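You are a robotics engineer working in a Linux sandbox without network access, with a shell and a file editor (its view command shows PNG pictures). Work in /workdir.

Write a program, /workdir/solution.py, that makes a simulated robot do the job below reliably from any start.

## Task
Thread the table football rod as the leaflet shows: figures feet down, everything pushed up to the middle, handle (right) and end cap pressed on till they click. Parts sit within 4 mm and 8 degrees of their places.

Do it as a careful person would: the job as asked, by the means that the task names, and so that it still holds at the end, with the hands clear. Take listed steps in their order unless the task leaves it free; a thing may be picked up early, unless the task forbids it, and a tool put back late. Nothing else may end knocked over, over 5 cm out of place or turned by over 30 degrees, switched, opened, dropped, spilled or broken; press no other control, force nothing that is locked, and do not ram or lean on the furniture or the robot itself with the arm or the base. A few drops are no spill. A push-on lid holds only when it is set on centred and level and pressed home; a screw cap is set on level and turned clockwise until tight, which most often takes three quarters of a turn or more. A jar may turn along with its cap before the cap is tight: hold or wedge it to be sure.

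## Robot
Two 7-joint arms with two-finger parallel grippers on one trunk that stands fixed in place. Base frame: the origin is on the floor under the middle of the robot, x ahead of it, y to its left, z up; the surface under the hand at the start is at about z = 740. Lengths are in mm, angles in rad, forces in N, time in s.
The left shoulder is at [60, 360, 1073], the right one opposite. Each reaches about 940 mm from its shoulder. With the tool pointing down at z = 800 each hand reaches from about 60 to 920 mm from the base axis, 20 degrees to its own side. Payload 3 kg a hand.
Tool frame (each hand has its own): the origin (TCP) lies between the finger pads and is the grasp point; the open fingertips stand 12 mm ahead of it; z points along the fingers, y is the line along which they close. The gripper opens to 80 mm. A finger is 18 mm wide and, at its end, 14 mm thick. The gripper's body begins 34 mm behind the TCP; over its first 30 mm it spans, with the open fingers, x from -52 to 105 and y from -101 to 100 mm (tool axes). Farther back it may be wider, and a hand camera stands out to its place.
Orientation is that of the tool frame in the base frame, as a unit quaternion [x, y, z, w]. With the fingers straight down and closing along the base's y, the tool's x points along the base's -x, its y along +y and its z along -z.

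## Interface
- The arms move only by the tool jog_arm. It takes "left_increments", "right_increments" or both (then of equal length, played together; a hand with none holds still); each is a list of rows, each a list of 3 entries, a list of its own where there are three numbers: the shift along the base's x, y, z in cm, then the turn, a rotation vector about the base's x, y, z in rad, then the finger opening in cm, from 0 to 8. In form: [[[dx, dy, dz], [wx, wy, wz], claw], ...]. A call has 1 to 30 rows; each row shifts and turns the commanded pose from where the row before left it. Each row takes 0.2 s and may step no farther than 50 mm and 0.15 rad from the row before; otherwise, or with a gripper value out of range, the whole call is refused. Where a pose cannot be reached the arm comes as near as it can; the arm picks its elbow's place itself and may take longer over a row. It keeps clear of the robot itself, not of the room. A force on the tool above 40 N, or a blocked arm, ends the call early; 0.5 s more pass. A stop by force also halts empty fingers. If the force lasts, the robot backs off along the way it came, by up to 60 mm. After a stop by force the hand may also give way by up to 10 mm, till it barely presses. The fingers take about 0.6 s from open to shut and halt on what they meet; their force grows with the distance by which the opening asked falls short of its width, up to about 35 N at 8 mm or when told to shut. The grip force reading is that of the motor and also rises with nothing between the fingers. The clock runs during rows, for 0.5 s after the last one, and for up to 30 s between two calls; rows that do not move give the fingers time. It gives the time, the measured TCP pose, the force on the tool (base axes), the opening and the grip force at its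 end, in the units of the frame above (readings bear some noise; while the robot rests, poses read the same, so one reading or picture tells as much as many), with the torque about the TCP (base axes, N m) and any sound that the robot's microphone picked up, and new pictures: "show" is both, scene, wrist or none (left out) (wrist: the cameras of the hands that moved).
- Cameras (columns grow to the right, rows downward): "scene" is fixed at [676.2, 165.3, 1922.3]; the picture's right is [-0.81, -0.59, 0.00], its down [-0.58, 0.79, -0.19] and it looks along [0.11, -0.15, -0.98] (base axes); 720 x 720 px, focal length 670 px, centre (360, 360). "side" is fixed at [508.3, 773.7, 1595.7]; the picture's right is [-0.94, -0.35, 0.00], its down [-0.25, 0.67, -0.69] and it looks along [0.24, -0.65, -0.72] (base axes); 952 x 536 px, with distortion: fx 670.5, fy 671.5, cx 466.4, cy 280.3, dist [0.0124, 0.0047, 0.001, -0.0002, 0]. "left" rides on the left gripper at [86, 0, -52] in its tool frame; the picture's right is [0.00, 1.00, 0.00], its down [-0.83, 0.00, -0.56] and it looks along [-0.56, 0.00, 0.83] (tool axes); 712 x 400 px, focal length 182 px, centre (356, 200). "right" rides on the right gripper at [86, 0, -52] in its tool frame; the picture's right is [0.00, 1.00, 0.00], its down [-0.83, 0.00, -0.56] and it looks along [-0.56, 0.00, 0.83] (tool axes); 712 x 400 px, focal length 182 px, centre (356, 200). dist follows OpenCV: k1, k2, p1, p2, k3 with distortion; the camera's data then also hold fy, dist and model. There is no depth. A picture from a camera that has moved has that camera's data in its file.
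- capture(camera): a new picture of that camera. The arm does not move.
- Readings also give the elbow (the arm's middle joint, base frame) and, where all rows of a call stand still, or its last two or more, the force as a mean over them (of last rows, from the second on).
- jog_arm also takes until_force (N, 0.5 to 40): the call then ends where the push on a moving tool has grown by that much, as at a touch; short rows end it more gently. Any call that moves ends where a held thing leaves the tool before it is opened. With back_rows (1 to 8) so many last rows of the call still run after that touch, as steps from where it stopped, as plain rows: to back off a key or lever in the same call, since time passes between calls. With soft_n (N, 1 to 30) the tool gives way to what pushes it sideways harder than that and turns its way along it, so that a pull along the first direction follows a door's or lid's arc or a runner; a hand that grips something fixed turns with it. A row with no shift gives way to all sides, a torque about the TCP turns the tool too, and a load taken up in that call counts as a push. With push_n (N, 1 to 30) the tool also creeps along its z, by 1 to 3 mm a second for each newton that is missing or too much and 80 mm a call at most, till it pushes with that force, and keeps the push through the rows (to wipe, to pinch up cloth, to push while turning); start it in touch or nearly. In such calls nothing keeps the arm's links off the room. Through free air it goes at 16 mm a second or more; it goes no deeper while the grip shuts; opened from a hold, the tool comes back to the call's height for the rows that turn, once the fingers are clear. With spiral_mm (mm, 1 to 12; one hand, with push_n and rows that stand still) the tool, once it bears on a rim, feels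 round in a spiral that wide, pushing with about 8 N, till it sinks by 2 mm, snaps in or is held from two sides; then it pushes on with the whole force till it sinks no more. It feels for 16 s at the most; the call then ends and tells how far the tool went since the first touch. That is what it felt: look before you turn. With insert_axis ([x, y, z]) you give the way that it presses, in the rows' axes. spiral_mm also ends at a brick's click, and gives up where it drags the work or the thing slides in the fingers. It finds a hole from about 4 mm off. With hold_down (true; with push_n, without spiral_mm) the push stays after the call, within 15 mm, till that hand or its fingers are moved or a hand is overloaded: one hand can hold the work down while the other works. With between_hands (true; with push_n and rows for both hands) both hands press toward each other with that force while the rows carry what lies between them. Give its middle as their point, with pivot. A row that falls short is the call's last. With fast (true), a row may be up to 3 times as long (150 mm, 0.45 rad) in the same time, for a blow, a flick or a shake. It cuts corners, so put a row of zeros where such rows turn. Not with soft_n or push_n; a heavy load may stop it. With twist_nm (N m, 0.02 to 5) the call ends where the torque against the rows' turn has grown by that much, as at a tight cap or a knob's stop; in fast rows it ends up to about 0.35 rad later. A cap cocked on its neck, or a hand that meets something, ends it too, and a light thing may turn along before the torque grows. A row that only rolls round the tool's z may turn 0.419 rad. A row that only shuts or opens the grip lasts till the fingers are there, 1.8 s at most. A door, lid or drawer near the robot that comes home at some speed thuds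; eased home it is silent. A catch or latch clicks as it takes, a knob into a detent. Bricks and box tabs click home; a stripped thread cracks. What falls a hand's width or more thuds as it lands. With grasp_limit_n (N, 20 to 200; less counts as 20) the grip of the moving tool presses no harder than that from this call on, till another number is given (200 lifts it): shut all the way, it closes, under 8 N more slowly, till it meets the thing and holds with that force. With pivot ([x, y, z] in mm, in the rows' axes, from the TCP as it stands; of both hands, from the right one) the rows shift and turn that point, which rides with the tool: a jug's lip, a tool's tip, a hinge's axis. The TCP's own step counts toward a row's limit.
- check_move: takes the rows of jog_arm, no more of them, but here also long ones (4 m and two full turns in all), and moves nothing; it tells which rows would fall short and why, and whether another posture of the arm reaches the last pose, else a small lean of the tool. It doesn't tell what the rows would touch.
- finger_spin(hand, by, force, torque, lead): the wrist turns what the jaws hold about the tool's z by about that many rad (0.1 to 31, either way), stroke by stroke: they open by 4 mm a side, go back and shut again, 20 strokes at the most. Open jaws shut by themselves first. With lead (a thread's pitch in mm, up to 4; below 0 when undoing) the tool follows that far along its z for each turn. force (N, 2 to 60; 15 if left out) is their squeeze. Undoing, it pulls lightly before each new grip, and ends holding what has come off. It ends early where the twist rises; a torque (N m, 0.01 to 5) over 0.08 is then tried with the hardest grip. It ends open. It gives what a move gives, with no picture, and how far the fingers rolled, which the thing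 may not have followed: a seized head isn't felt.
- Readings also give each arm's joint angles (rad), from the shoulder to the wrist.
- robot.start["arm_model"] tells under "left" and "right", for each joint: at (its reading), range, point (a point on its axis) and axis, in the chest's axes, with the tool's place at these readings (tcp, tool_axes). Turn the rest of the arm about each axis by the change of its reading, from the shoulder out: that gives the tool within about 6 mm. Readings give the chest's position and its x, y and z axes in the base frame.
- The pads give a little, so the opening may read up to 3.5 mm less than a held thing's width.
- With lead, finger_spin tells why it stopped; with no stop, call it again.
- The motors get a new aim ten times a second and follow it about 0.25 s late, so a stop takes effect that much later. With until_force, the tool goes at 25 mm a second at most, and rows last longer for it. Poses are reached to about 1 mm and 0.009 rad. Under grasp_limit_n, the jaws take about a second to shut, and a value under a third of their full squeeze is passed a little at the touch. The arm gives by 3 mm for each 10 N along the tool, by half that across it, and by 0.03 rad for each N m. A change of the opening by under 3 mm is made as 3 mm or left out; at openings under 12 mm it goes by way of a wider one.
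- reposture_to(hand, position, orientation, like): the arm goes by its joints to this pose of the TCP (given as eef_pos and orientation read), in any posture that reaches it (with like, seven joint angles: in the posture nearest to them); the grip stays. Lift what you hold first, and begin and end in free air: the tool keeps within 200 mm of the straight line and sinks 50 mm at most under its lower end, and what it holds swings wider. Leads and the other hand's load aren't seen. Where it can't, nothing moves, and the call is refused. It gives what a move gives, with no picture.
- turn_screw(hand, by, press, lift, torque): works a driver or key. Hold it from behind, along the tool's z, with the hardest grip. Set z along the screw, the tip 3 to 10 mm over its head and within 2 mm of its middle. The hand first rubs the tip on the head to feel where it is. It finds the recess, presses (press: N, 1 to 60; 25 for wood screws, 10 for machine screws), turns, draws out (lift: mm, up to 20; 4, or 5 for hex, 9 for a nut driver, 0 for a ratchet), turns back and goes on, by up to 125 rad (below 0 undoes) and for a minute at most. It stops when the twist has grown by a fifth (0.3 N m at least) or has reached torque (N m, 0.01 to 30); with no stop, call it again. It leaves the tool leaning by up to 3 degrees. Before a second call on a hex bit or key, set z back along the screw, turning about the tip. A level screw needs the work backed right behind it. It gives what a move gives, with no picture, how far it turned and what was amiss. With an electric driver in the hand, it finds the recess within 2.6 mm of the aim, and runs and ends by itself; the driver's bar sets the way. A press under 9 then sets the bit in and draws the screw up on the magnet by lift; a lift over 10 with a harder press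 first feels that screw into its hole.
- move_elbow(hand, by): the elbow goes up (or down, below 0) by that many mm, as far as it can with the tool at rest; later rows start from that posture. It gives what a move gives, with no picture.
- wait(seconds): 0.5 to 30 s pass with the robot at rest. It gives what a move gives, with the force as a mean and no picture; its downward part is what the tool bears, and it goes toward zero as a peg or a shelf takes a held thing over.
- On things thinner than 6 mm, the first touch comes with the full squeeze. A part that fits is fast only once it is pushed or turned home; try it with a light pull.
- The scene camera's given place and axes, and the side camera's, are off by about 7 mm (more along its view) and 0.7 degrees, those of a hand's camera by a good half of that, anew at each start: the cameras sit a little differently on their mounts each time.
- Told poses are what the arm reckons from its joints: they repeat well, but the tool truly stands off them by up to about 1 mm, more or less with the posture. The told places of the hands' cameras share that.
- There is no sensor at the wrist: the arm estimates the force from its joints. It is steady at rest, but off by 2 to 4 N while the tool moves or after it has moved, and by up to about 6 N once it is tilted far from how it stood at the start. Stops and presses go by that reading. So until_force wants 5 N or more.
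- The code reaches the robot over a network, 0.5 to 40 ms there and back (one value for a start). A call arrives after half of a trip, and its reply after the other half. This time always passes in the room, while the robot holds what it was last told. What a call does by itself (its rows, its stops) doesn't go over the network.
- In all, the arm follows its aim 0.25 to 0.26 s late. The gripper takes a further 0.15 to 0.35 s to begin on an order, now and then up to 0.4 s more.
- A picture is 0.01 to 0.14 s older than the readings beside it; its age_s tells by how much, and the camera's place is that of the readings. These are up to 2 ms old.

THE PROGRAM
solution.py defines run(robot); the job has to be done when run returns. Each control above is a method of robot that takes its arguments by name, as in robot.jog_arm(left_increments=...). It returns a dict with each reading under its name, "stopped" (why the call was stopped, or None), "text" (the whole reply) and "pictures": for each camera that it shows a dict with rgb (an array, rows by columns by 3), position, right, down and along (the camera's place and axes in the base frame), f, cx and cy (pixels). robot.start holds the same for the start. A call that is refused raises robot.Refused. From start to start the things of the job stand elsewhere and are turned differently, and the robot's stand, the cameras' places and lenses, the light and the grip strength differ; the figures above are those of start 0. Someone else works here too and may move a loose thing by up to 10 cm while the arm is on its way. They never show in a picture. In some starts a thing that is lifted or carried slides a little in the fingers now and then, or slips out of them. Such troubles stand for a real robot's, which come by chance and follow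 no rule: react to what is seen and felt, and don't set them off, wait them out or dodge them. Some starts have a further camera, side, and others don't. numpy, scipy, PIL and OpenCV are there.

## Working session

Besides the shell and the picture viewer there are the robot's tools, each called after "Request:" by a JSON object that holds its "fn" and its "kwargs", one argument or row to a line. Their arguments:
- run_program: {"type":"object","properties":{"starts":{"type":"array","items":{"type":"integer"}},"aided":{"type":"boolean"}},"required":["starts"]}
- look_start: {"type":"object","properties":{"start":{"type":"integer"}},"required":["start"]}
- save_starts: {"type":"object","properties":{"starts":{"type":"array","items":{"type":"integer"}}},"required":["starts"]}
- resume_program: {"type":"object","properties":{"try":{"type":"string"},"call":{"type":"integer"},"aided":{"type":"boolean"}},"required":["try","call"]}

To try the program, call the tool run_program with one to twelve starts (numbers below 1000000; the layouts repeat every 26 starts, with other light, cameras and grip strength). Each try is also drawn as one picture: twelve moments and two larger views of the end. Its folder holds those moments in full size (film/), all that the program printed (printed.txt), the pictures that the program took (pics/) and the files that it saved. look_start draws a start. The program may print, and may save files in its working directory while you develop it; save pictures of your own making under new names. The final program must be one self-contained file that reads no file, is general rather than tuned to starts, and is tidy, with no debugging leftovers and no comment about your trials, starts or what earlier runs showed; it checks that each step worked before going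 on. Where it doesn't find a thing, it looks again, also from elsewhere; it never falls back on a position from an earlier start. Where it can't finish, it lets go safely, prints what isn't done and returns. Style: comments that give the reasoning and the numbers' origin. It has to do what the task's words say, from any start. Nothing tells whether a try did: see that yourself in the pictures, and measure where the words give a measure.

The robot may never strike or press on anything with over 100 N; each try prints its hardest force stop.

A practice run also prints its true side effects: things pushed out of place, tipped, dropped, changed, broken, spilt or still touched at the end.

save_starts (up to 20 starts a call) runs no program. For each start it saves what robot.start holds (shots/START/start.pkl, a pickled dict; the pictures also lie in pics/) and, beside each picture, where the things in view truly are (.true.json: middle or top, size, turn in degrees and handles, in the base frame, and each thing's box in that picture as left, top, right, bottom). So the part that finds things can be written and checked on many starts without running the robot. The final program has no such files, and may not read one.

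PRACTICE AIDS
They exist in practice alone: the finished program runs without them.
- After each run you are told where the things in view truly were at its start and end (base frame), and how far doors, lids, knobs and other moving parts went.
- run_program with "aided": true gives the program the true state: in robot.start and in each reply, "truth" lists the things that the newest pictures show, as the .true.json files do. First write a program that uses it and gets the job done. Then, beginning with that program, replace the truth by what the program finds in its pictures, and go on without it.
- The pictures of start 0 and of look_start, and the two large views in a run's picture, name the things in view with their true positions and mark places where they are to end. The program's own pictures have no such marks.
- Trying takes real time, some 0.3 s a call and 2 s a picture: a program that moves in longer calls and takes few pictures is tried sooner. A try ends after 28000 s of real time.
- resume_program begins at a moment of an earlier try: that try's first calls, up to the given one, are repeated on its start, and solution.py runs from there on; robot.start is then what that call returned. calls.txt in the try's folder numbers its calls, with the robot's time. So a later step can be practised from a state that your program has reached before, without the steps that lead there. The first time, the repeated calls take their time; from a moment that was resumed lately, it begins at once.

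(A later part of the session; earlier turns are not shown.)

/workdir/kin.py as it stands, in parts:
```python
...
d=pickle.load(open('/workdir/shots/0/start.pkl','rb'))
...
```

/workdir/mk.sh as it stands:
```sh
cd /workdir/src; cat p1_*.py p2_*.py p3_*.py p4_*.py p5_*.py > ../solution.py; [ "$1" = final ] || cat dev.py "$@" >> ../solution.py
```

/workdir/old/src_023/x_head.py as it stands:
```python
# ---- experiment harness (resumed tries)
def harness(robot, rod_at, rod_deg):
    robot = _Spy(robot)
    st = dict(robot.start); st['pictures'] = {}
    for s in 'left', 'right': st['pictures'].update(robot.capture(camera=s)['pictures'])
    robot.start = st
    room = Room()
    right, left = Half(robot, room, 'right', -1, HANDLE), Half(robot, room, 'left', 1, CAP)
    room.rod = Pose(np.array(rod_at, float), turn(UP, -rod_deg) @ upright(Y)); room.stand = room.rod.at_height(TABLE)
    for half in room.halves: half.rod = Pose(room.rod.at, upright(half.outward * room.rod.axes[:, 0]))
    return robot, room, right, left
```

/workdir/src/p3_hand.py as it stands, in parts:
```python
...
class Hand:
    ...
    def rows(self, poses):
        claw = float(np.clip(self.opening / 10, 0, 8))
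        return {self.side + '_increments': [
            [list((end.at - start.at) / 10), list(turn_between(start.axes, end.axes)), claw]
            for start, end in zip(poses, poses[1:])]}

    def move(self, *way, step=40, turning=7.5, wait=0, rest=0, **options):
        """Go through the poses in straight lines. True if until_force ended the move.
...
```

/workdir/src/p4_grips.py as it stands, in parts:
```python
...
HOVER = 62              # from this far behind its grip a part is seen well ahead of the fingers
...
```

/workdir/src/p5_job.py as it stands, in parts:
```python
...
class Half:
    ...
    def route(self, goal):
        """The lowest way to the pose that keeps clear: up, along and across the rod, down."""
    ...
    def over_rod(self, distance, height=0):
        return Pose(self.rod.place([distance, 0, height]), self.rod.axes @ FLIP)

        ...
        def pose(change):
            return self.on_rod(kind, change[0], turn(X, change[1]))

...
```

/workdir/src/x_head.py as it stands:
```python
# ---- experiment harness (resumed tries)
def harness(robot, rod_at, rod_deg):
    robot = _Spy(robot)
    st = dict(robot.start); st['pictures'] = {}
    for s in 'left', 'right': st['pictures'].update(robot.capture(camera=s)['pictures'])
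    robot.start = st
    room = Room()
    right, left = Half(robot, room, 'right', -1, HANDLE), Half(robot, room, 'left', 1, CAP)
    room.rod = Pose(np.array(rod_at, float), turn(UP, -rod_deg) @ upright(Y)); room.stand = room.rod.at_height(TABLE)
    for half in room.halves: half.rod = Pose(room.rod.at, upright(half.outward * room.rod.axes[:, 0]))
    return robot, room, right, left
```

View /workdir/v/a.png

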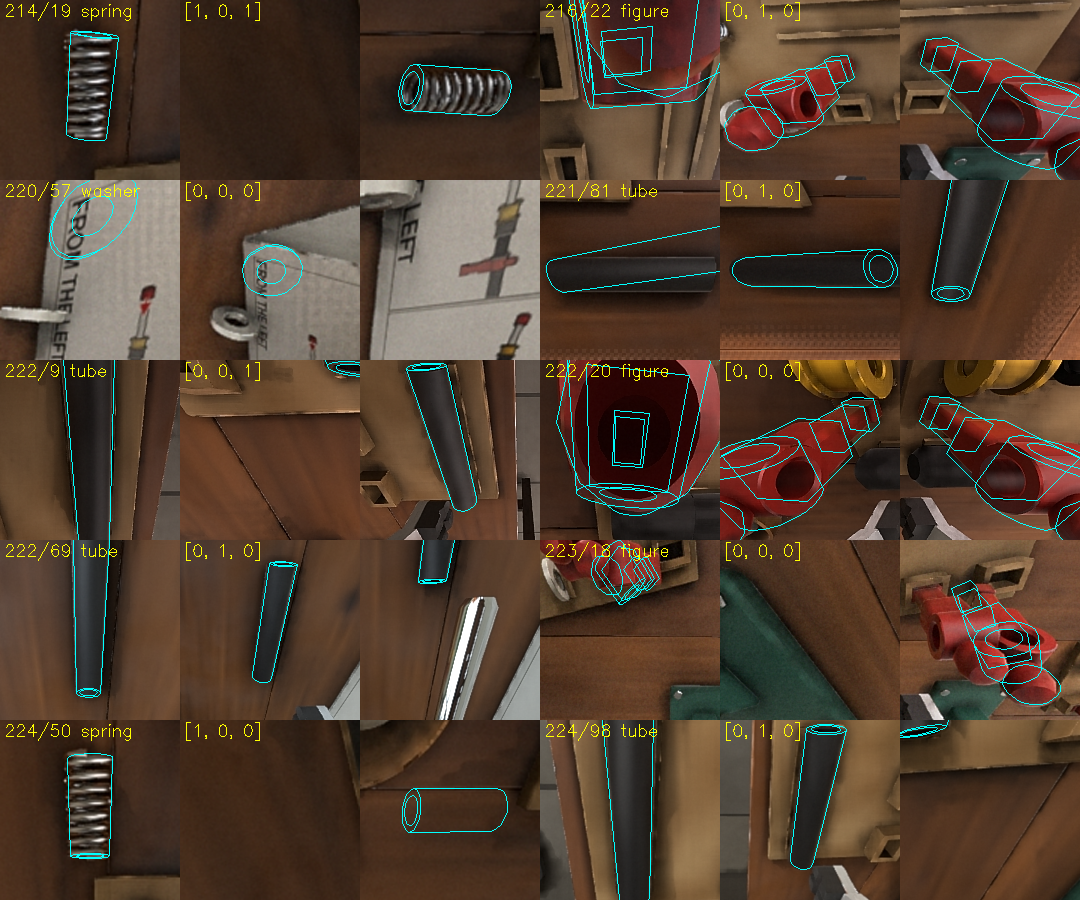

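```bash
cd /workdir && cat > src/x1.py <<'EOF'
def run(robot):
    robot, room, h, left = harness(robot, [819.4, 79.8, 854], .04)
    hand = h.hand; hand.mount = np.array([86., 0, -52])
    print([(round(j['range'][0], 2), round(j['range'][1], 2)) for j in robot.r.start['arm_model']['right']['joints']] if 'arm_model' in robot.r.start else '')
    def say(t):
        o = robot.wait(seconds=.5); print(t, hand.pose.at, np.round(hand.pose.axes[:, 0] * 100), np.round(hand.pose.axes[:, 2] * 100), np.round(o['right_joint angles'], 2).tolist(), np.round(o['right_elbow']))
    say('start')
    goal = h.over_rod(380, HOVER)
    way = h.route(goal)
    for p in way:
        print('  to', p.at, np.round(p.axes[:, 0] * 100), np.round(p.axes[:, 2] * 100), robot.check_move(**hand.rows([hand.aim, p]))['text'][:330])
        hand.move(p); say('  got')
EOF
sh mk.sh x_head.py x1.py; python3 -c "
import kin;m=kin.d['arm_model']['right'];print([j['range'] for j in m['joints']] if 'joints' in m else m.keys())"
```

```text
dict_keys(['at', 'range', 'point', 'axis', 'slides', 'tcp', 'tool_axes'])
```

Request:
{"fn": "resume_program", "kwargs": {
  "try": "028_start220",
  "call": 82
}}

```text
start 220: the program crashed; ended at 128 s after 2 calls; force stops 0; side effects: none; picture: runs/029_start220/film.png
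truly, at the start (base frame, mm): football figure middle [713.0, 83.0, 800.0], turned -90.0 degrees; spacer tube middle [637.0, 37.0, 759.0], turned -90.0 degrees; football figure middle [713.0, 23.0, 800.0], turned -90.0 degrees; nylon washer middle [714.0, -32.0, 763.0], turned -90.0 degrees; buffer spring middle [638.0, -78.0, 758.0], turned -90.0 degrees; nylon washer middle [714.0, -79.0, 763.0], turned -90.0 degrees; rubber bumper middle [638.0, -146.0, 762.0], turned -90.0 degrees; rod bearing middle [639.0, -208.0, 765.0], turned -90.0 degrees; football figure middle [740.0, 228.0, 800.0], turned -81.0 degrees; spacer tube middle [658.0, 260.0, 759.0], turned -81.0 degrees; football figure middle [730.0, 287.0, 800.0], turned -81.0 degrees; nylon washer middle [721.0, 341.0, 763.0], turned -81.0 degrees; buffer spring middle [639.0, 373.0, 758.0], turned -81.0 degrees; nylon washer middle [714.0, 387.0, 763.0], turned -81.0 degrees; rubber bumper middle [628.0, 440.0, 762.0], turned -81.0 degrees; rod bearing middle [618.0, 502.0, 765.0], turned -81.0 degrees
truly, at the end (base frame, mm): football figure middle [820.0, -300.0, 834.0], turned 90.0 degrees; spacer tube middle [611.0, 40.0, 759.0], turned -90.0 degrees; football figure middle [688.0, 24.0, 800.0], turned -91.0 degrees; nylon washer middle [688.0, -31.0, 764.0], turned -90.0 degrees; buffer spring middle [611.0, -75.0, 759.0], turned -90.0 degrees; nylon washer middle [688.0, -78.0, 764.0], turned -90.0 degrees; rubber bumper middle [611.0, -143.0, 763.0], turned -90.0 degrees; rod bearing middle [610.0, -205.0, 765.0], turned -94.0 degrees; football figure middle [740.0, 228.0, 800.0], turned -81.0 degrees; spacer tube middle [658.0, 260.0, 759.0], turned -81.0 degrees; football figure middle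 [730.0, 287.0, 800.0], turned -81.0 degrees; nylon washer middle [721.0, 341.0, 763.0], turned -81.0 degrees; buffer spring middle [639.0, 373.0, 758.0], turned -81.0 degrees; nylon washer middle [714.0, 387.0, 763.0], turned -81.0 degrees; rubber bumper middle [628.0, 440.0, 762.0], turned -81.0 degrees; rod bearing middle [618.0, 502.0, 765.0], turned -81.0 degrees
Traceback (most recent call last):
  File "solution.py", line 1659, in run
    print([(round(j['range'][0], 2), round(j['range'][1], 2)) for j in robot.r.start['arm_model']['right']['joints']] if 'arm_model' in robot.r.start else '')
                                                                       ~~~~~~~~~~~~~~~~~~~~~~~~~~~~~~~~~~~^^^^^^^^^^
KeyError: 'joints'
```

```bash
cd /workdir && sed -i '/arm_model/d' src/x1.py && sh mk.sh x_head.py x1.py; python3 -c "
import kin,numpy as np;m=kin.d['arm_model']['right'];print(np.round(m['range'],2).tolist())"
```

```text
[[-2.86, 2.86], [-1.73, 1.73], [-2.86, 2.86], [0.1, 3.04], [-2.86, 2.86], [-0.58, 3.12], [-3.65, 2.08]]
```

Request:
{"fn": "resume_program", "kwargs": {
  "try": "028_start220",
  "call": 82
}}

```text
start 220: the program ran to its end; ended at 134 s after 12 calls; force stops 0; side effects: none; picture: runs/030_start220/film.png
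truly, at the start (base frame, mm): football figure middle [713.0, 83.0, 800.0], turned -90.0 degrees; spacer tube middle [637.0, 37.0, 759.0], turned -90.0 degrees; football figure middle [713.0, 23.0, 800.0], turned -90.0 degrees; nylon washer middle [714.0, -32.0, 763.0], turned -90.0 degrees; buffer spring middle [638.0, -78.0, 758.0], turned -90.0 degrees; nylon washer middle [714.0, -79.0, 763.0], turned -90.0 degrees; rubber bumper middle [638.0, -146.0, 762.0], turned -90.0 degrees; rod bearing middle [639.0, -208.0, 765.0], turned -90.0 degrees; football figure middle [740.0, 228.0, 800.0], turned -81.0 degrees; spacer tube middle [658.0, 260.0, 759.0], turned -81.0 degrees; football figure middle [730.0, 287.0, 800.0], turned -81.0 degrees; nylon washer middle [721.0, 341.0, 763.0], turned -81.0 degrees; buffer spring middle [639.0, 373.0, 758.0], turned -81.0 degrees; nylon washer middle [714.0, 387.0, 763.0], turned -81.0 degrees; rubber bumper middle [628.0, 440.0, 762.0], turned -81.0 degrees; rod bearing middle [618.0, 502.0, 765.0], turned -81.0 degrees
truly, at the end (base frame, mm): football figure middle [820.0, -300.0, 834.0], turned 90.0 degrees; spacer tube middle [611.0, 40.0, 759.0], turned -90.0 degrees; football figure middle [688.0, 24.0, 800.0], turned -91.0 degrees; nylon washer middle [688.0, -31.0, 764.0], turned -90.0 degrees; buffer spring middle [611.0, -75.0, 759.0], turned -90.0 degrees; nylon washer middle [688.0, -78.0, 764.0], turned -90.0 degrees; rubber bumper middle [611.0, -143.0, 763.0], turned -90.0 degrees; rod bearing middle [610.0, -205.0, 765.0], turned -94.0 degrees; football figure middle [740.0, 228.0, 800.0], turned -81.0 degrees; spacer tube middle [658.0, 260.0, 759.0], turned -81.0 degrees; football figure middle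 [730.0, 287.0, 800.0], turned -81.0 degrees; nylon washer middle [721.0, 341.0, 763.0], turned -81.0 degrees; buffer spring middle [639.0, 373.0, 758.0], turned -81.0 degrees; nylon washer middle [714.0, 387.0, 763.0], turned -81.0 degrees; rubber bumper middle [628.0, 440.0, 762.0], turned -81.0 degrees; rod bearing middle [618.0, 502.0, 765.0], turned -81.0 degrees
start [ 819.6 -367.8  879. ] [ 0. 36. 93.] [ -0.  93. -36.] [-0.46, 1.31, 0.48, 0.79, 0.68, 1.5, 1.13] [ 367. -471. 1085.]
  to [ 819.6 -367.8  916. ] [ 0. 36. 93.] [ -0.  93. -36.] every row is in reach
  got [ 819.6 -367.6  916.7] [ 0. 36. 93.] [ -0.  93. -36.] [-0.48, 1.23, 0.49, 0.85, 0.7, 1.5, 1.16] [ 363. -475. 1112.]
  to [ 819.4 -334.   916. ] [-100.    0.    0.] [   0.    0. -100.] right hand would fall short: row 1 (row 1: the arm is stretched; short by 29.0 mm and 1.658 rad; another posture of the arm reaches the last pose)
  got [ 817.9 -363.3  915.5] [-17.  45.  88.] [-11.  88. -47.] [-0.36, 1.41, 0.48, 0.44, 0.54, 1.7, 1.12] [ 376. -440. 1053.]
  to [ 819.1 -300.2  916. ] [  -0. -100.    0.] [   0.    0. -100.] right hand would fall short: row 1 (row 1: the arm is stretched; short by 34.0 mm and 1.571 rad; no clear posture reaches the last pose from here)
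  got [ 818.  -363.8  915.8] [-17.  45.  88.] [-10.  88. -47.] [-0.36, 1.41, 0.48, 0.44, 0.54, 1.7, 1.12] [ 376. -440. 1053.]
```

```bash
cd /workdir && show(){ echo "== $1"; awk -v a=$2 -v b=$3 '{n=substr($1,2)+0} n>=a && n<=b' runs/028_start$1/notes.txt | grep -v "survey_board rod\| pic \|sighting\|!!" | awk '/TRUTH/{if($0 ~ /\[\]/) next; t=$0; sub(/.*TRUTH/,"",t); if(t==last) next; last=t} {print}' | sed 's/ \+/ /g; s/np.True_/T/g; s/np.False_/F/g; s/^\[\([0-9]*\) [0-9]*\] [rl]/\1/; s/\.0\([],]\)/\1/g' | cut -c1-${4:-140} | head -${5:-12}; }; declare -f show > dev/show.sh; show 214 1444 1560 130 14; show 223 656 690 130 8; show 217 537 600 130 9; show 219 180 240 130 9; show 218 676 730 130 9; show 222 695 730 130 8
```

```text
== 214
1444 TROUBLE cap Trouble('the held thing left the tool')
1460 close cap [768.2 505.1 751.6] x[ -8 -100 0] z[ 0 0 100] 1.19 [T, T, F]
1463 plan cap tool [767.9 501.1 756.1] x[ -8 -98 21] z[ -2 -21 -98] 23.30 39.30 seating 0 x[100 0 0] z[ 0 0 100] place None
1466 locate cap [1.1 0.7 0. ] 1.00 0.61
1469 closed cap 23.00 23.30
1475 thread cap 0 0 -1.97 [-0.2 2.8 1.9]
1479 thread cap 3 0 -1.77 [0.1 3.1 1.7]
1483 thread cap -3 0 -1.67 [2.8 1.1 2. ]
1487 thread cap 6 0 -1.47 [1. 2.6 1.5]
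1491 thread cap -6 0 -1.67 [1.8 2. 2.3]
1495 thread cap 9 0 -1.47 [2.5 0.7 1. ]
1499 thread cap 0.00 3.50 -1.37 [1. 2.2 1.2]
1503 thread cap 4.00 3.50 -1.37 [1.8 2.1 0.7]
1507 thread cap -4.00 3.50 -1.47 [1.9 2.1 2. ]
== 223
656 TROUBLE spring Trouble('the held thing left the tool')
660 seen spring 58.19 -94.81 0.00 0.68
664 closed spring 13.80 21
664 TROUBLE spring Trouble('the fingers missed the spring')
668 seen spring 4.62 -53.56 0.00 0.61
672 closed spring 13.80 21
672 TROUBLE spring Trouble('the fingers missed the spring')
676 seen spring 3.56 -1.06 0.00 0.52
== 217
537 TROUBLE spring Trouble('the held thing left the tool')
541 seen spring 146.38 -30.62 0.00 0.62
545 closed spring 13.70 21
545 TROUBLE spring Trouble('the fingers missed the spring')
549 seen spring 69.75 -76.62 0.00 0.52
553 closed spring 13.70 21
553 TROUBLE spring Trouble('the fingers missed the spring')
557 seen spring 6.00 -63.75 0.00 0.50
561 closed spring 14.10 21
== 219
180 TROUBLE washer Trouble('the held thing left the tool')
200 close washer [ 681.1 -464.4 758.4] x[ 7 85 53] z[ 15 -53 83] 1.16 [F, F, T]
212 close washer [ 682. -462. 761.5] x[-21 66 72] z[-49 -71 51] 0.62 [F, T, F]
221 close washer [ 518.5 -386.5 776.7] x[ 17 77 -62] z[21 58 79] 3.06 [F, F, F]
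[231 328] TRUTH [([634, -162, 763], -92, 30)]
237 close washer [ 633.2 -162.3 763. ] x[ 2 100 0] z[ 0 0 100] 1.05 [T, T, T]
239 plan washer tool [ 633.2 -162.3 771.5] x[ -2 -100 0] z[ 0 0 -100] 31 47.00 seating 0 x[-100 0 0] z[ 0 0 100] place None
== 218
676 TROUBLE tube Trouble('the held thing left the tool')
[684 989] TRUTH [([642, 371, 759], -93, 18)]
690 close tube [640.6 372.5 761. ] x[ 5 100 0] z[ 0 0 100] 0.94 [T, T, F]
693 plan tube tool [640.6 372.5 772.4] x[ -5 -100 0] z[ 0 0 -100] 21 30.00 seating 0 x[-100 0 0] z[ 0 0 100] place None
696 locate tube [-1.2 -0.1 0. ] 0.00 0.53
699 TROUBLE tube Trouble('the fingers met something over the tube')
712 close tube [640.3 372.2 762. ] x[ 5 100 3] z[ 0 -3 100] 0.91 [T, T, F]
714 plan tube tool [640.3 372.2 773.4] x[ -5 -100 0] z[ 0 0 -100] 21 30.00 seating 0 x[-100 0 0] z[ 0 0 100] place None
716 locate tube [-0.8 0.1 0. ] 0.00 0.54
== 222
695 TROUBLE washer Trouble('the held thing left the tool')
[703 993] TRUTH [([649, 459, 750], 130, 90)]
709 close washer [648.3 458.1 750.3] x[ 0 5 100] z[64 77 -3] 1.54 [T, T, T]
717 plan washer tool [645.3 458.1 763.7] x[-93 0 37] z[-37 0 -93] 31 47.69 seating 0 x[100 0 0] z[ 0 -27 96] place None
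719 locate washer [ 0. -0.3 -0.1] 0.00 0.65
722 closed washer 0.00 31
722 TROUBLE washer Trouble('the fingers missed the washer')
[730 1018] TRUTH [([689, 411, 750], 120, 90)]
```

```bash
cd /workdir && . dev/show.sh; show 224 42 198 125 40 | grep -v "thread figure [-0-9.]* [-0-9.]*3.50\|thread figure -*[69]"; show 223 347 420 125 14 | grep -v "3.50\|thread figure -*[69]"; grep "survey_board rod" runs/028_start223/notes.txt | head -8 | cut -c1-12,50-; grep -h "seen spring" runs/028_*/notes.txt | awk '{print ($6^2<9 && $7^2<9)?"T":"?", $NF}' | sort | tr '\n' ' '
```

```text
== 224
42 TROUBLE figure Trouble('the held thing left the tool')
[50 82] TRUTH [([647, -351, 792], -90, 0)]
56 close figure [ 646.7 -351.6 811.3] x[100 3 3] z[ -3 0 100] 1.71 [F, T, T]
59 plan figure tool [ 646.7 -351.6 815.8] x[-100 -3 0] z[ 0 0 -100] 26 42.00 seating 0 x[-100 0 0] z[ 0 0 100] place None
61 locate figure [-0.4 0.3 0. ] 0.00 0.46
64 closed figure 24.10 26
68 held [0.2 0. 0.3] 3.00 24.10
70 thread figure 0 0 -1.73 [ 1.3 -4.3 -0.9]
74 thread figure 3 0 -1.73 [ 2.6 -3.9 -0.8]
78 thread figure -3 0 -1.63 [ 0.3 -3.7 0.3]
116 TROUBLE figure Trouble('the figure does not go on the rod')
[133 184] TRUTH [([685, -5, 813], -178, 0), ([687, -66, 800], -88, 0), ([726, 180, 800], -98, 0)]
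[139 194] TRUTH [([685, -5, 813], -178, 0), ([687, -66, 800], -88, 0)]
[148 204] TRUTH [([683, 2, 813], -128, 0), ([726, 180, 800], -98, 0)]
[151 207] TRUTH [([623, 33, 757], -98, 95), ([687, -66, 800], -88, 0)]
151 close figure [687.1 -5.4 828.2] x[30 95 0] z[ 3 -1 100] 1.81 [T, T, F]
152 plan figure tool [687.1 -5.4 832.7] x[-30 -95 0] z[ 0 0 -100] 26 42.49 seating 0 x[-100 0 0] z[ 0 0 100] place None
154 locate figure [ 0.4 0.1 -0. ] 5.25 0.26
154 TROUBLE figure Trouble('the figure is not where it was')
[164 233] TRUTH [([623, 33, 757], -98, 95)]
[167 237] TRUTH [([623, 33, 757], -98, 95), ([687, -66, 800], -88, 0)]
167 close figure [605.8 43.5 752.4] x[ 0 -20 -98] z[-87 49 -10] 1.54 [F, T, T]
170 plan figure tool [604.6 44.3 762.9] x[-84 50 21] z[-18 11 -98] 26 44.43 seating 0 x[-100 0 0] z[ 0 77 -64] place None
172 locate figure [-0.1 -0. 0.9] 0.00 0.57
175 closed figure 25.80 26
180 held [-0. 0. -0.] 0.25 25.80
181 thread figure 0 0 18.52 [ 5.9 -0.8 -4.9]
182 in hand [-4.4 0. 9.4] [-5.5 0.6 8.2]
183 tip figure 1.48 [ 3. -1.9 -3.8]
188 seen figure 320.54 9.06 -7.25 0.79
192 closed figure 25.50 26
== 223
347 TROUBLE figure Trouble('the held thing left the tool')
[355 499] TRUTH [([661, 277, 799], -88, 17), ([692, 264, 800], -88, 7)]
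361 close figure [667. 277.5 819.7] x[-97 -2 24] z[24 0 97] 0.81 [T, T, F]
364 plan figure tool [666.3 277.8 828.5] x[-92 32 21] z[-20 7 -98] 26 50.22 seating 0 x[100 0 0] z[ 0 0 100] place None
366 locate figure [-0.6 0.4 0.1] 1.00 0.55
369 closed figure 24.00 26
373 held [ 0.4 0. -1.6] 1.00 24.00
375 thread figure 0 0 -0.66 [ 1.5 1.7 -0.5]
379 thread figure 3 0 -0.66 [-0.3 -0.7 0.3]
383 thread figure -3 0 -0.36 [ 0.7 -0.3 0.1]
[5 9] r surv6 board [ 684.6 -125.7] 4.81
[7 10] r sur06 board [ 684.7 -125.9] 4.94
[14 23] r su.06 board [ 645.7 -125.5] 2.56
[47 79] r su21 board [ 627.5 -125.6] 8.71
[146 222] r 0.21 board [ 618.5 -127.2] 11.71
[228 366] r 0.21 board [ 618.9 -126.5] 11.71
[300 408] r 0.21 board [ 618.3 -126.9] 11.71
[307 420] r 0.21 board [ 676.9 -120.3] 5.02
? 0.39 ? 0.40 ? 0.46 ? 0.49 ? 0.50 ? 0.50 ? 0.51 ? 0.52 ? 0.52 ? 0.52 ? 0.52 ? 0.52 ? 0.53 ? 0.57 ? 0.61 ? 0.62 ? 0.67 ? 0.68 ? 0.70 ? 0.73 ? 0.76 ? 0.76 ? 0.77 ? 0.78 ? 0.79 ? 0.82 ? 0.85 ? 0.86 ? 0.88 ? 0.92 T 0.51 T 0.51 T 0.71 T 0.75 T 0.76 T 0.77 T 0.77 T 0.78 T 0.78 T 0.78 T 0.84 T 0.89 
```

```bash
cd /workdir; ls; cat mk.sh; wc -l src/*.py; cat src/p1_shapes.py
```

```text
__pycache__
base.py
boards.pkl
crop.py
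dev
e1.py
e10.py
e11.py
e2.py
e3.py
e4.py
e5.py
e6.py
e7.py
e8.py
e9.py
kin.py
lib0.py
mk.sh
mont.py
old
pics
runs
shots
solution.py
src
start0
v
cd /workdir/src; cat p1_*.py p2_*.py p3_*.py p4_*.py p5_*.py > ../solution.py; [ "$1" = final ] || cat dev.py "$@" >> ../solution.py
   57 src/dev.py
   24 src/dev_inject.py
   19 src/dev_skip.py
  227 src/p1_shapes.py
  303 src/p2_vision.py
  202 src/p3_hand.py
   88 src/p4_grips.py
  767 src/p5_job.py
   11 src/x1.py
   11 src/x_head.py
 1709 total
"""Threads the table football rod as the leaflet shows: right half first, then the left.

Each hand serves its own half. It finds the stand, the rod and the parts' board with its own
camera, feels for the rod's tip, and then takes one part after the other: look, grip, look at
the part in the fingers, thread, push home. Lengths are in mm, forces in N.
"""
from collections import namedtuple
from contextlib import suppress
from itertools import islice

import cv2
import numpy as np
from scipy.ndimage import map_coordinates
from scipy.spatial import ConvexHull
from scipy.spatial.distance import cdist
from scipy.spatial.transform import Rotation


class Trouble(Exception):
    """A step did not work."""


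class Jolt(Trouble):
    """The arm stopped at its force limit, which even a light touch on a hard thing can set off."""


class Stuck(Trouble):
    """Trying again would not help."""


# ---------------------------------------------------------------- geometry

X, Y, UP = SAME = np.eye(3)


def unit(vector):
    return vector / np.linalg.norm(vector)


def level(vector):
    return vector * [1, 1, 0]


def turn(axis, degrees):
    return Rotation.from_rotvec(np.radians(degrees) * np.asarray(axis)).as_matrix()


def turn_between(first, second):
    """The rotation vector (base axes) that takes one set of axes to the other."""
    return Rotation.from_matrix(second @ first.T).as_rotvec()


def degrees_between(first, second):
    return np.degrees(np.linalg.norm(turn_between(first, second)))


def turn_onto(first, second):
    """The least turn that takes one direction to the other."""
    return Rotation.align_vectors([second], [first])[0].as_matrix()


def upright(direction):
    """Axes (as columns) with x level along the direction and z up."""
    x = unit(level(direction))
    return np.column_stack([x, np.cross(UP, x), UP])


def downward(direction, pitch=0):
    """Tool axes with the fingers down and the camera on the side of the direction.

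    A positive pitch lowers the camera's side of the hand.
    """
    return upright(direction) * [1, -1, -1] @ turn(Y, -pitch)


class Pose(namedtuple('Pose', 'at axes')):
    """A frame: its origin, and its axes as columns."""

    def place(self, points):
        return np.asarray(points) @ self.axes.T + self.at

    def local(self, points):
        return (np.asarray(points) - self.at) @ self.axes

    def times(self, inner):
        return Pose(self.place(inner.at), self.axes @ inner.axes)

    def inverse(self):
        return Pose(-self.at @ self.axes, self.axes.T)

    def shifted(self, shift):
        return Pose(self.at + shift, self.axes)

    def slid(self, x, y, degrees, z=0):
        """Moved and turned over the table."""
        return Pose(self.at + [x, y, z], turn(UP, degrees) @ self.axes)

    def swung(self, point, axes):
        """Turned about a point."""
        return Pose(point + axes @ (self.at - point), axes @ self.axes)

    def towards(self, other, share):
        swing = Rotation.from_rotvec(share * turn_between(self.axes, other.axes)).as_matrix()
        return Pose(self.at + share * (other.at - self.at), swing @ self.axes)

    def at_height(self, height):
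        return Pose(level(self.at) + height * UP, self.axes)

    def back(self, distance):
        """A tool drawn back along its fingers."""
        return self.shifted(-distance * self.axes[:, 2])


def climb(score, scales, start=None, rounds=5):
    """Maximise by pattern search. The steps begin at the given scales and halve with each round."""
    steps = np.diag(np.array(scales, float))[np.nonzero(scales)]
    best = np.zeros(len(scales)) if start is None else np.array(start, float)
    top = score(best)
    for _ in range(rounds):
        for _ in range(15):
            before = best
            for step in [*steps, *-steps, None]:
                trial = 2 * best - before if step is None else best + step
                value = score(trial)
                if value > top:
                    best, top = trial, value
            if best is before:
                break
        steps = steps / 2
    return best, top


def grid(*ranges):
    return np.stack(np.meshgrid(*ranges), -1).reshape(-1, len(ranges))


# ---------------------------------------------------------------- the things of the job
# Sizes are those of the things themselves, measured in pictures and between the fingers.
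# A shape is a list of convex solids, each given by its corners.

def lathe(*profile):
    """A solid of revolution about x, from (x, radius) pairs."""
    angles = np.linspace(0, 2 * np.pi, 20, endpoint=False)
    return np.array([(x, r * np.cos(a), r * np.sin(a)) for x, r in profile for a in angles])


def box(xs, ys, zs):
    return grid(xs, ys, zs).astype(float)


def sphere(radius):
    return lathe(*[(radius * np.cos(a), radius * np.sin(a)) for a in np.linspace(.2, np.pi - .2, 7)])


# A part's frame lies in the middle of its bore, x along the bore and away from the rod's
# middle, z towards a figure's head. "hold" is where along x the pads take it.
Kind = namedtuple('Kind', 'name colour length width hold shape')

HEAD = 22       # middle of a figure's head above its bore
FOOT = 72       # a figure's sole below its bore
FIGURE = Kind('figure', 'red', 24, 26, 0, [
    lathe((-12, 13), (12, 13)),
    lathe((-9.5, 3), (-6, 7.5), (0, 9.5), (6, 7.5), (9.5, 3)) + HEAD * UP,
    box((-11, 11), (-10, 10), (-32, 0)),
    box((-8.5, 8.5), (-6, 6), (-60, -32)),
    box((-9.5, 9.5), (-7, 7), (-FOOT, -60))])
# Held near its inner end, the tube goes on far enough to guide itself before the hand has to.
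TUBE = Kind('tube', 'black', 116, 21, -35, [lathe((-58, 10.5), (58, 10.5))])
WASHER = Kind('washer', 'white', 5, 31, 0, [lathe((-2.5, 15.5), (2.5, 15.5))])
SPRING = Kind('spring', 'steel', 40, 21, 0, [lathe((-20, 10.5), (20, 10.5))])
BUMPER = Kind('bumper', 'black', 22, 29, 0, [lathe((-11, 14.5), (11, 14.5))])
# The pads barely fit between the bearing's flanges, so they take the outer flange.
BEARING = Kind('bearing', 'yellow', 30, 35, 12, [
    lathe((-15, 17.5), (-10, 17.5)), lathe((-10, 13), (10, 13)), lathe((10, 17.5), (15, 17.5))])
HANDLE = Kind('handle', 'black', 110, 31, 0, [lathe((-55, 15.5), (45, 16), (55, 11))])
CAP = Kind('cap', 'red', 29, 23.3, 5, [lathe((-14.5, 11.7), (10.5, 11.7), (14.5, 9))])
BORE = 14.8
DEPTH = {'handle': 65, 'cap': 20}     # how far the rod goes into the two closed parts
# The game's ball lies in a dish, which has to be left alone.
BALL = Kind('ball', 'white', 35, 35, 0, [sphere(17.5)])
DISH = [lathe((0, 42), (42, 42)) @ turn(Y, 90)]

TABLE = 740
TABLE_HALF = 615    # the table's ends, from the rod's middle
TABLE_EDGE = 262    # its near edge, from the rod
BOARD_TOP = TABLE + 8
# A board's frame lies in its middle, on its top, x along it and away from the rod's middle.
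BOARD_HALF = np.array([173.5, 66])
BOARD = [box((-173.5, 173.5), (-66, 66), (-8, 0))]
# The leaflet's order from the middle outward, with each part's cradle: along the board, and
# across it towards the rod. The handle or the cap follows, from the last cradle.
ORDER = [(FIGURE, -150.5, 39), (TUBE, -105.5, -37), (FIGURE, -90.5, 39), (WASHER, -35.5, 39),
         (SPRING, 9.5, -37), (WASHER, 11.5, 39), (BUMPER, 77.5, -37), (BEARING, 139.5, -37)]
LAST_CRADLE = (109.5, 39)


def cradle_shape(kind):
    """What stands up from the board round a part: a socket, a slot or two rails."""
    if kind is FIGURE:
        return [box((-14, 14), (-12, 12), (0, 12))]
    if kind is WASHER:
        return [box((-6.5, 6.5), (-14, 14), (0, 9))]
    return [box((-kind.length / 2, kind.length / 2), (y - 2, y + 2), (0, 4)) for y in (-12.5, 12.5)]


def middle_of(kind):
    corners = np.vstack(kind.shape)
    return (corners.min(0) + corners.max(0)) / 2


def resting_poses(kind):
    """The ways in which a part comes to rest on a level support, its usual way first."""
    if kind is FIGURE:      # on its feet, on its back, on its side
        return [Pose(FOOT * UP, SAME), Pose(13 * UP, turn(X, 85)), Pose(12 * UP, turn(Y, 90))]
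    ends = () if kind.length > 50 else (-90, 90) if kind is CAP else (-90,)
    return [Pose(kind.width / 2 * UP, SAME)] + [Pose(kind.length / 2 * UP, turn(Y, end)) for end in ends]


# The stand's frame lies on the table under the rod's middle, x along the rod.
ROD_HEIGHT = 114.5
ROD_RADIUS = 7
ROD_HALF = 400
COLLAR = 58     # from the middle to the face that the first figure rests on
HALF_ROD = [lathe((COLLAR, ROD_RADIUS), (ROD_HALF, ROD_RADIUS))]
STAND = [box((-50, 50), (-55, 55), (0, 8)), box((-18, 18), (-14, 14), (8, 97)),
         box((-26, 26), (-28, 28), (97, 131))]
```

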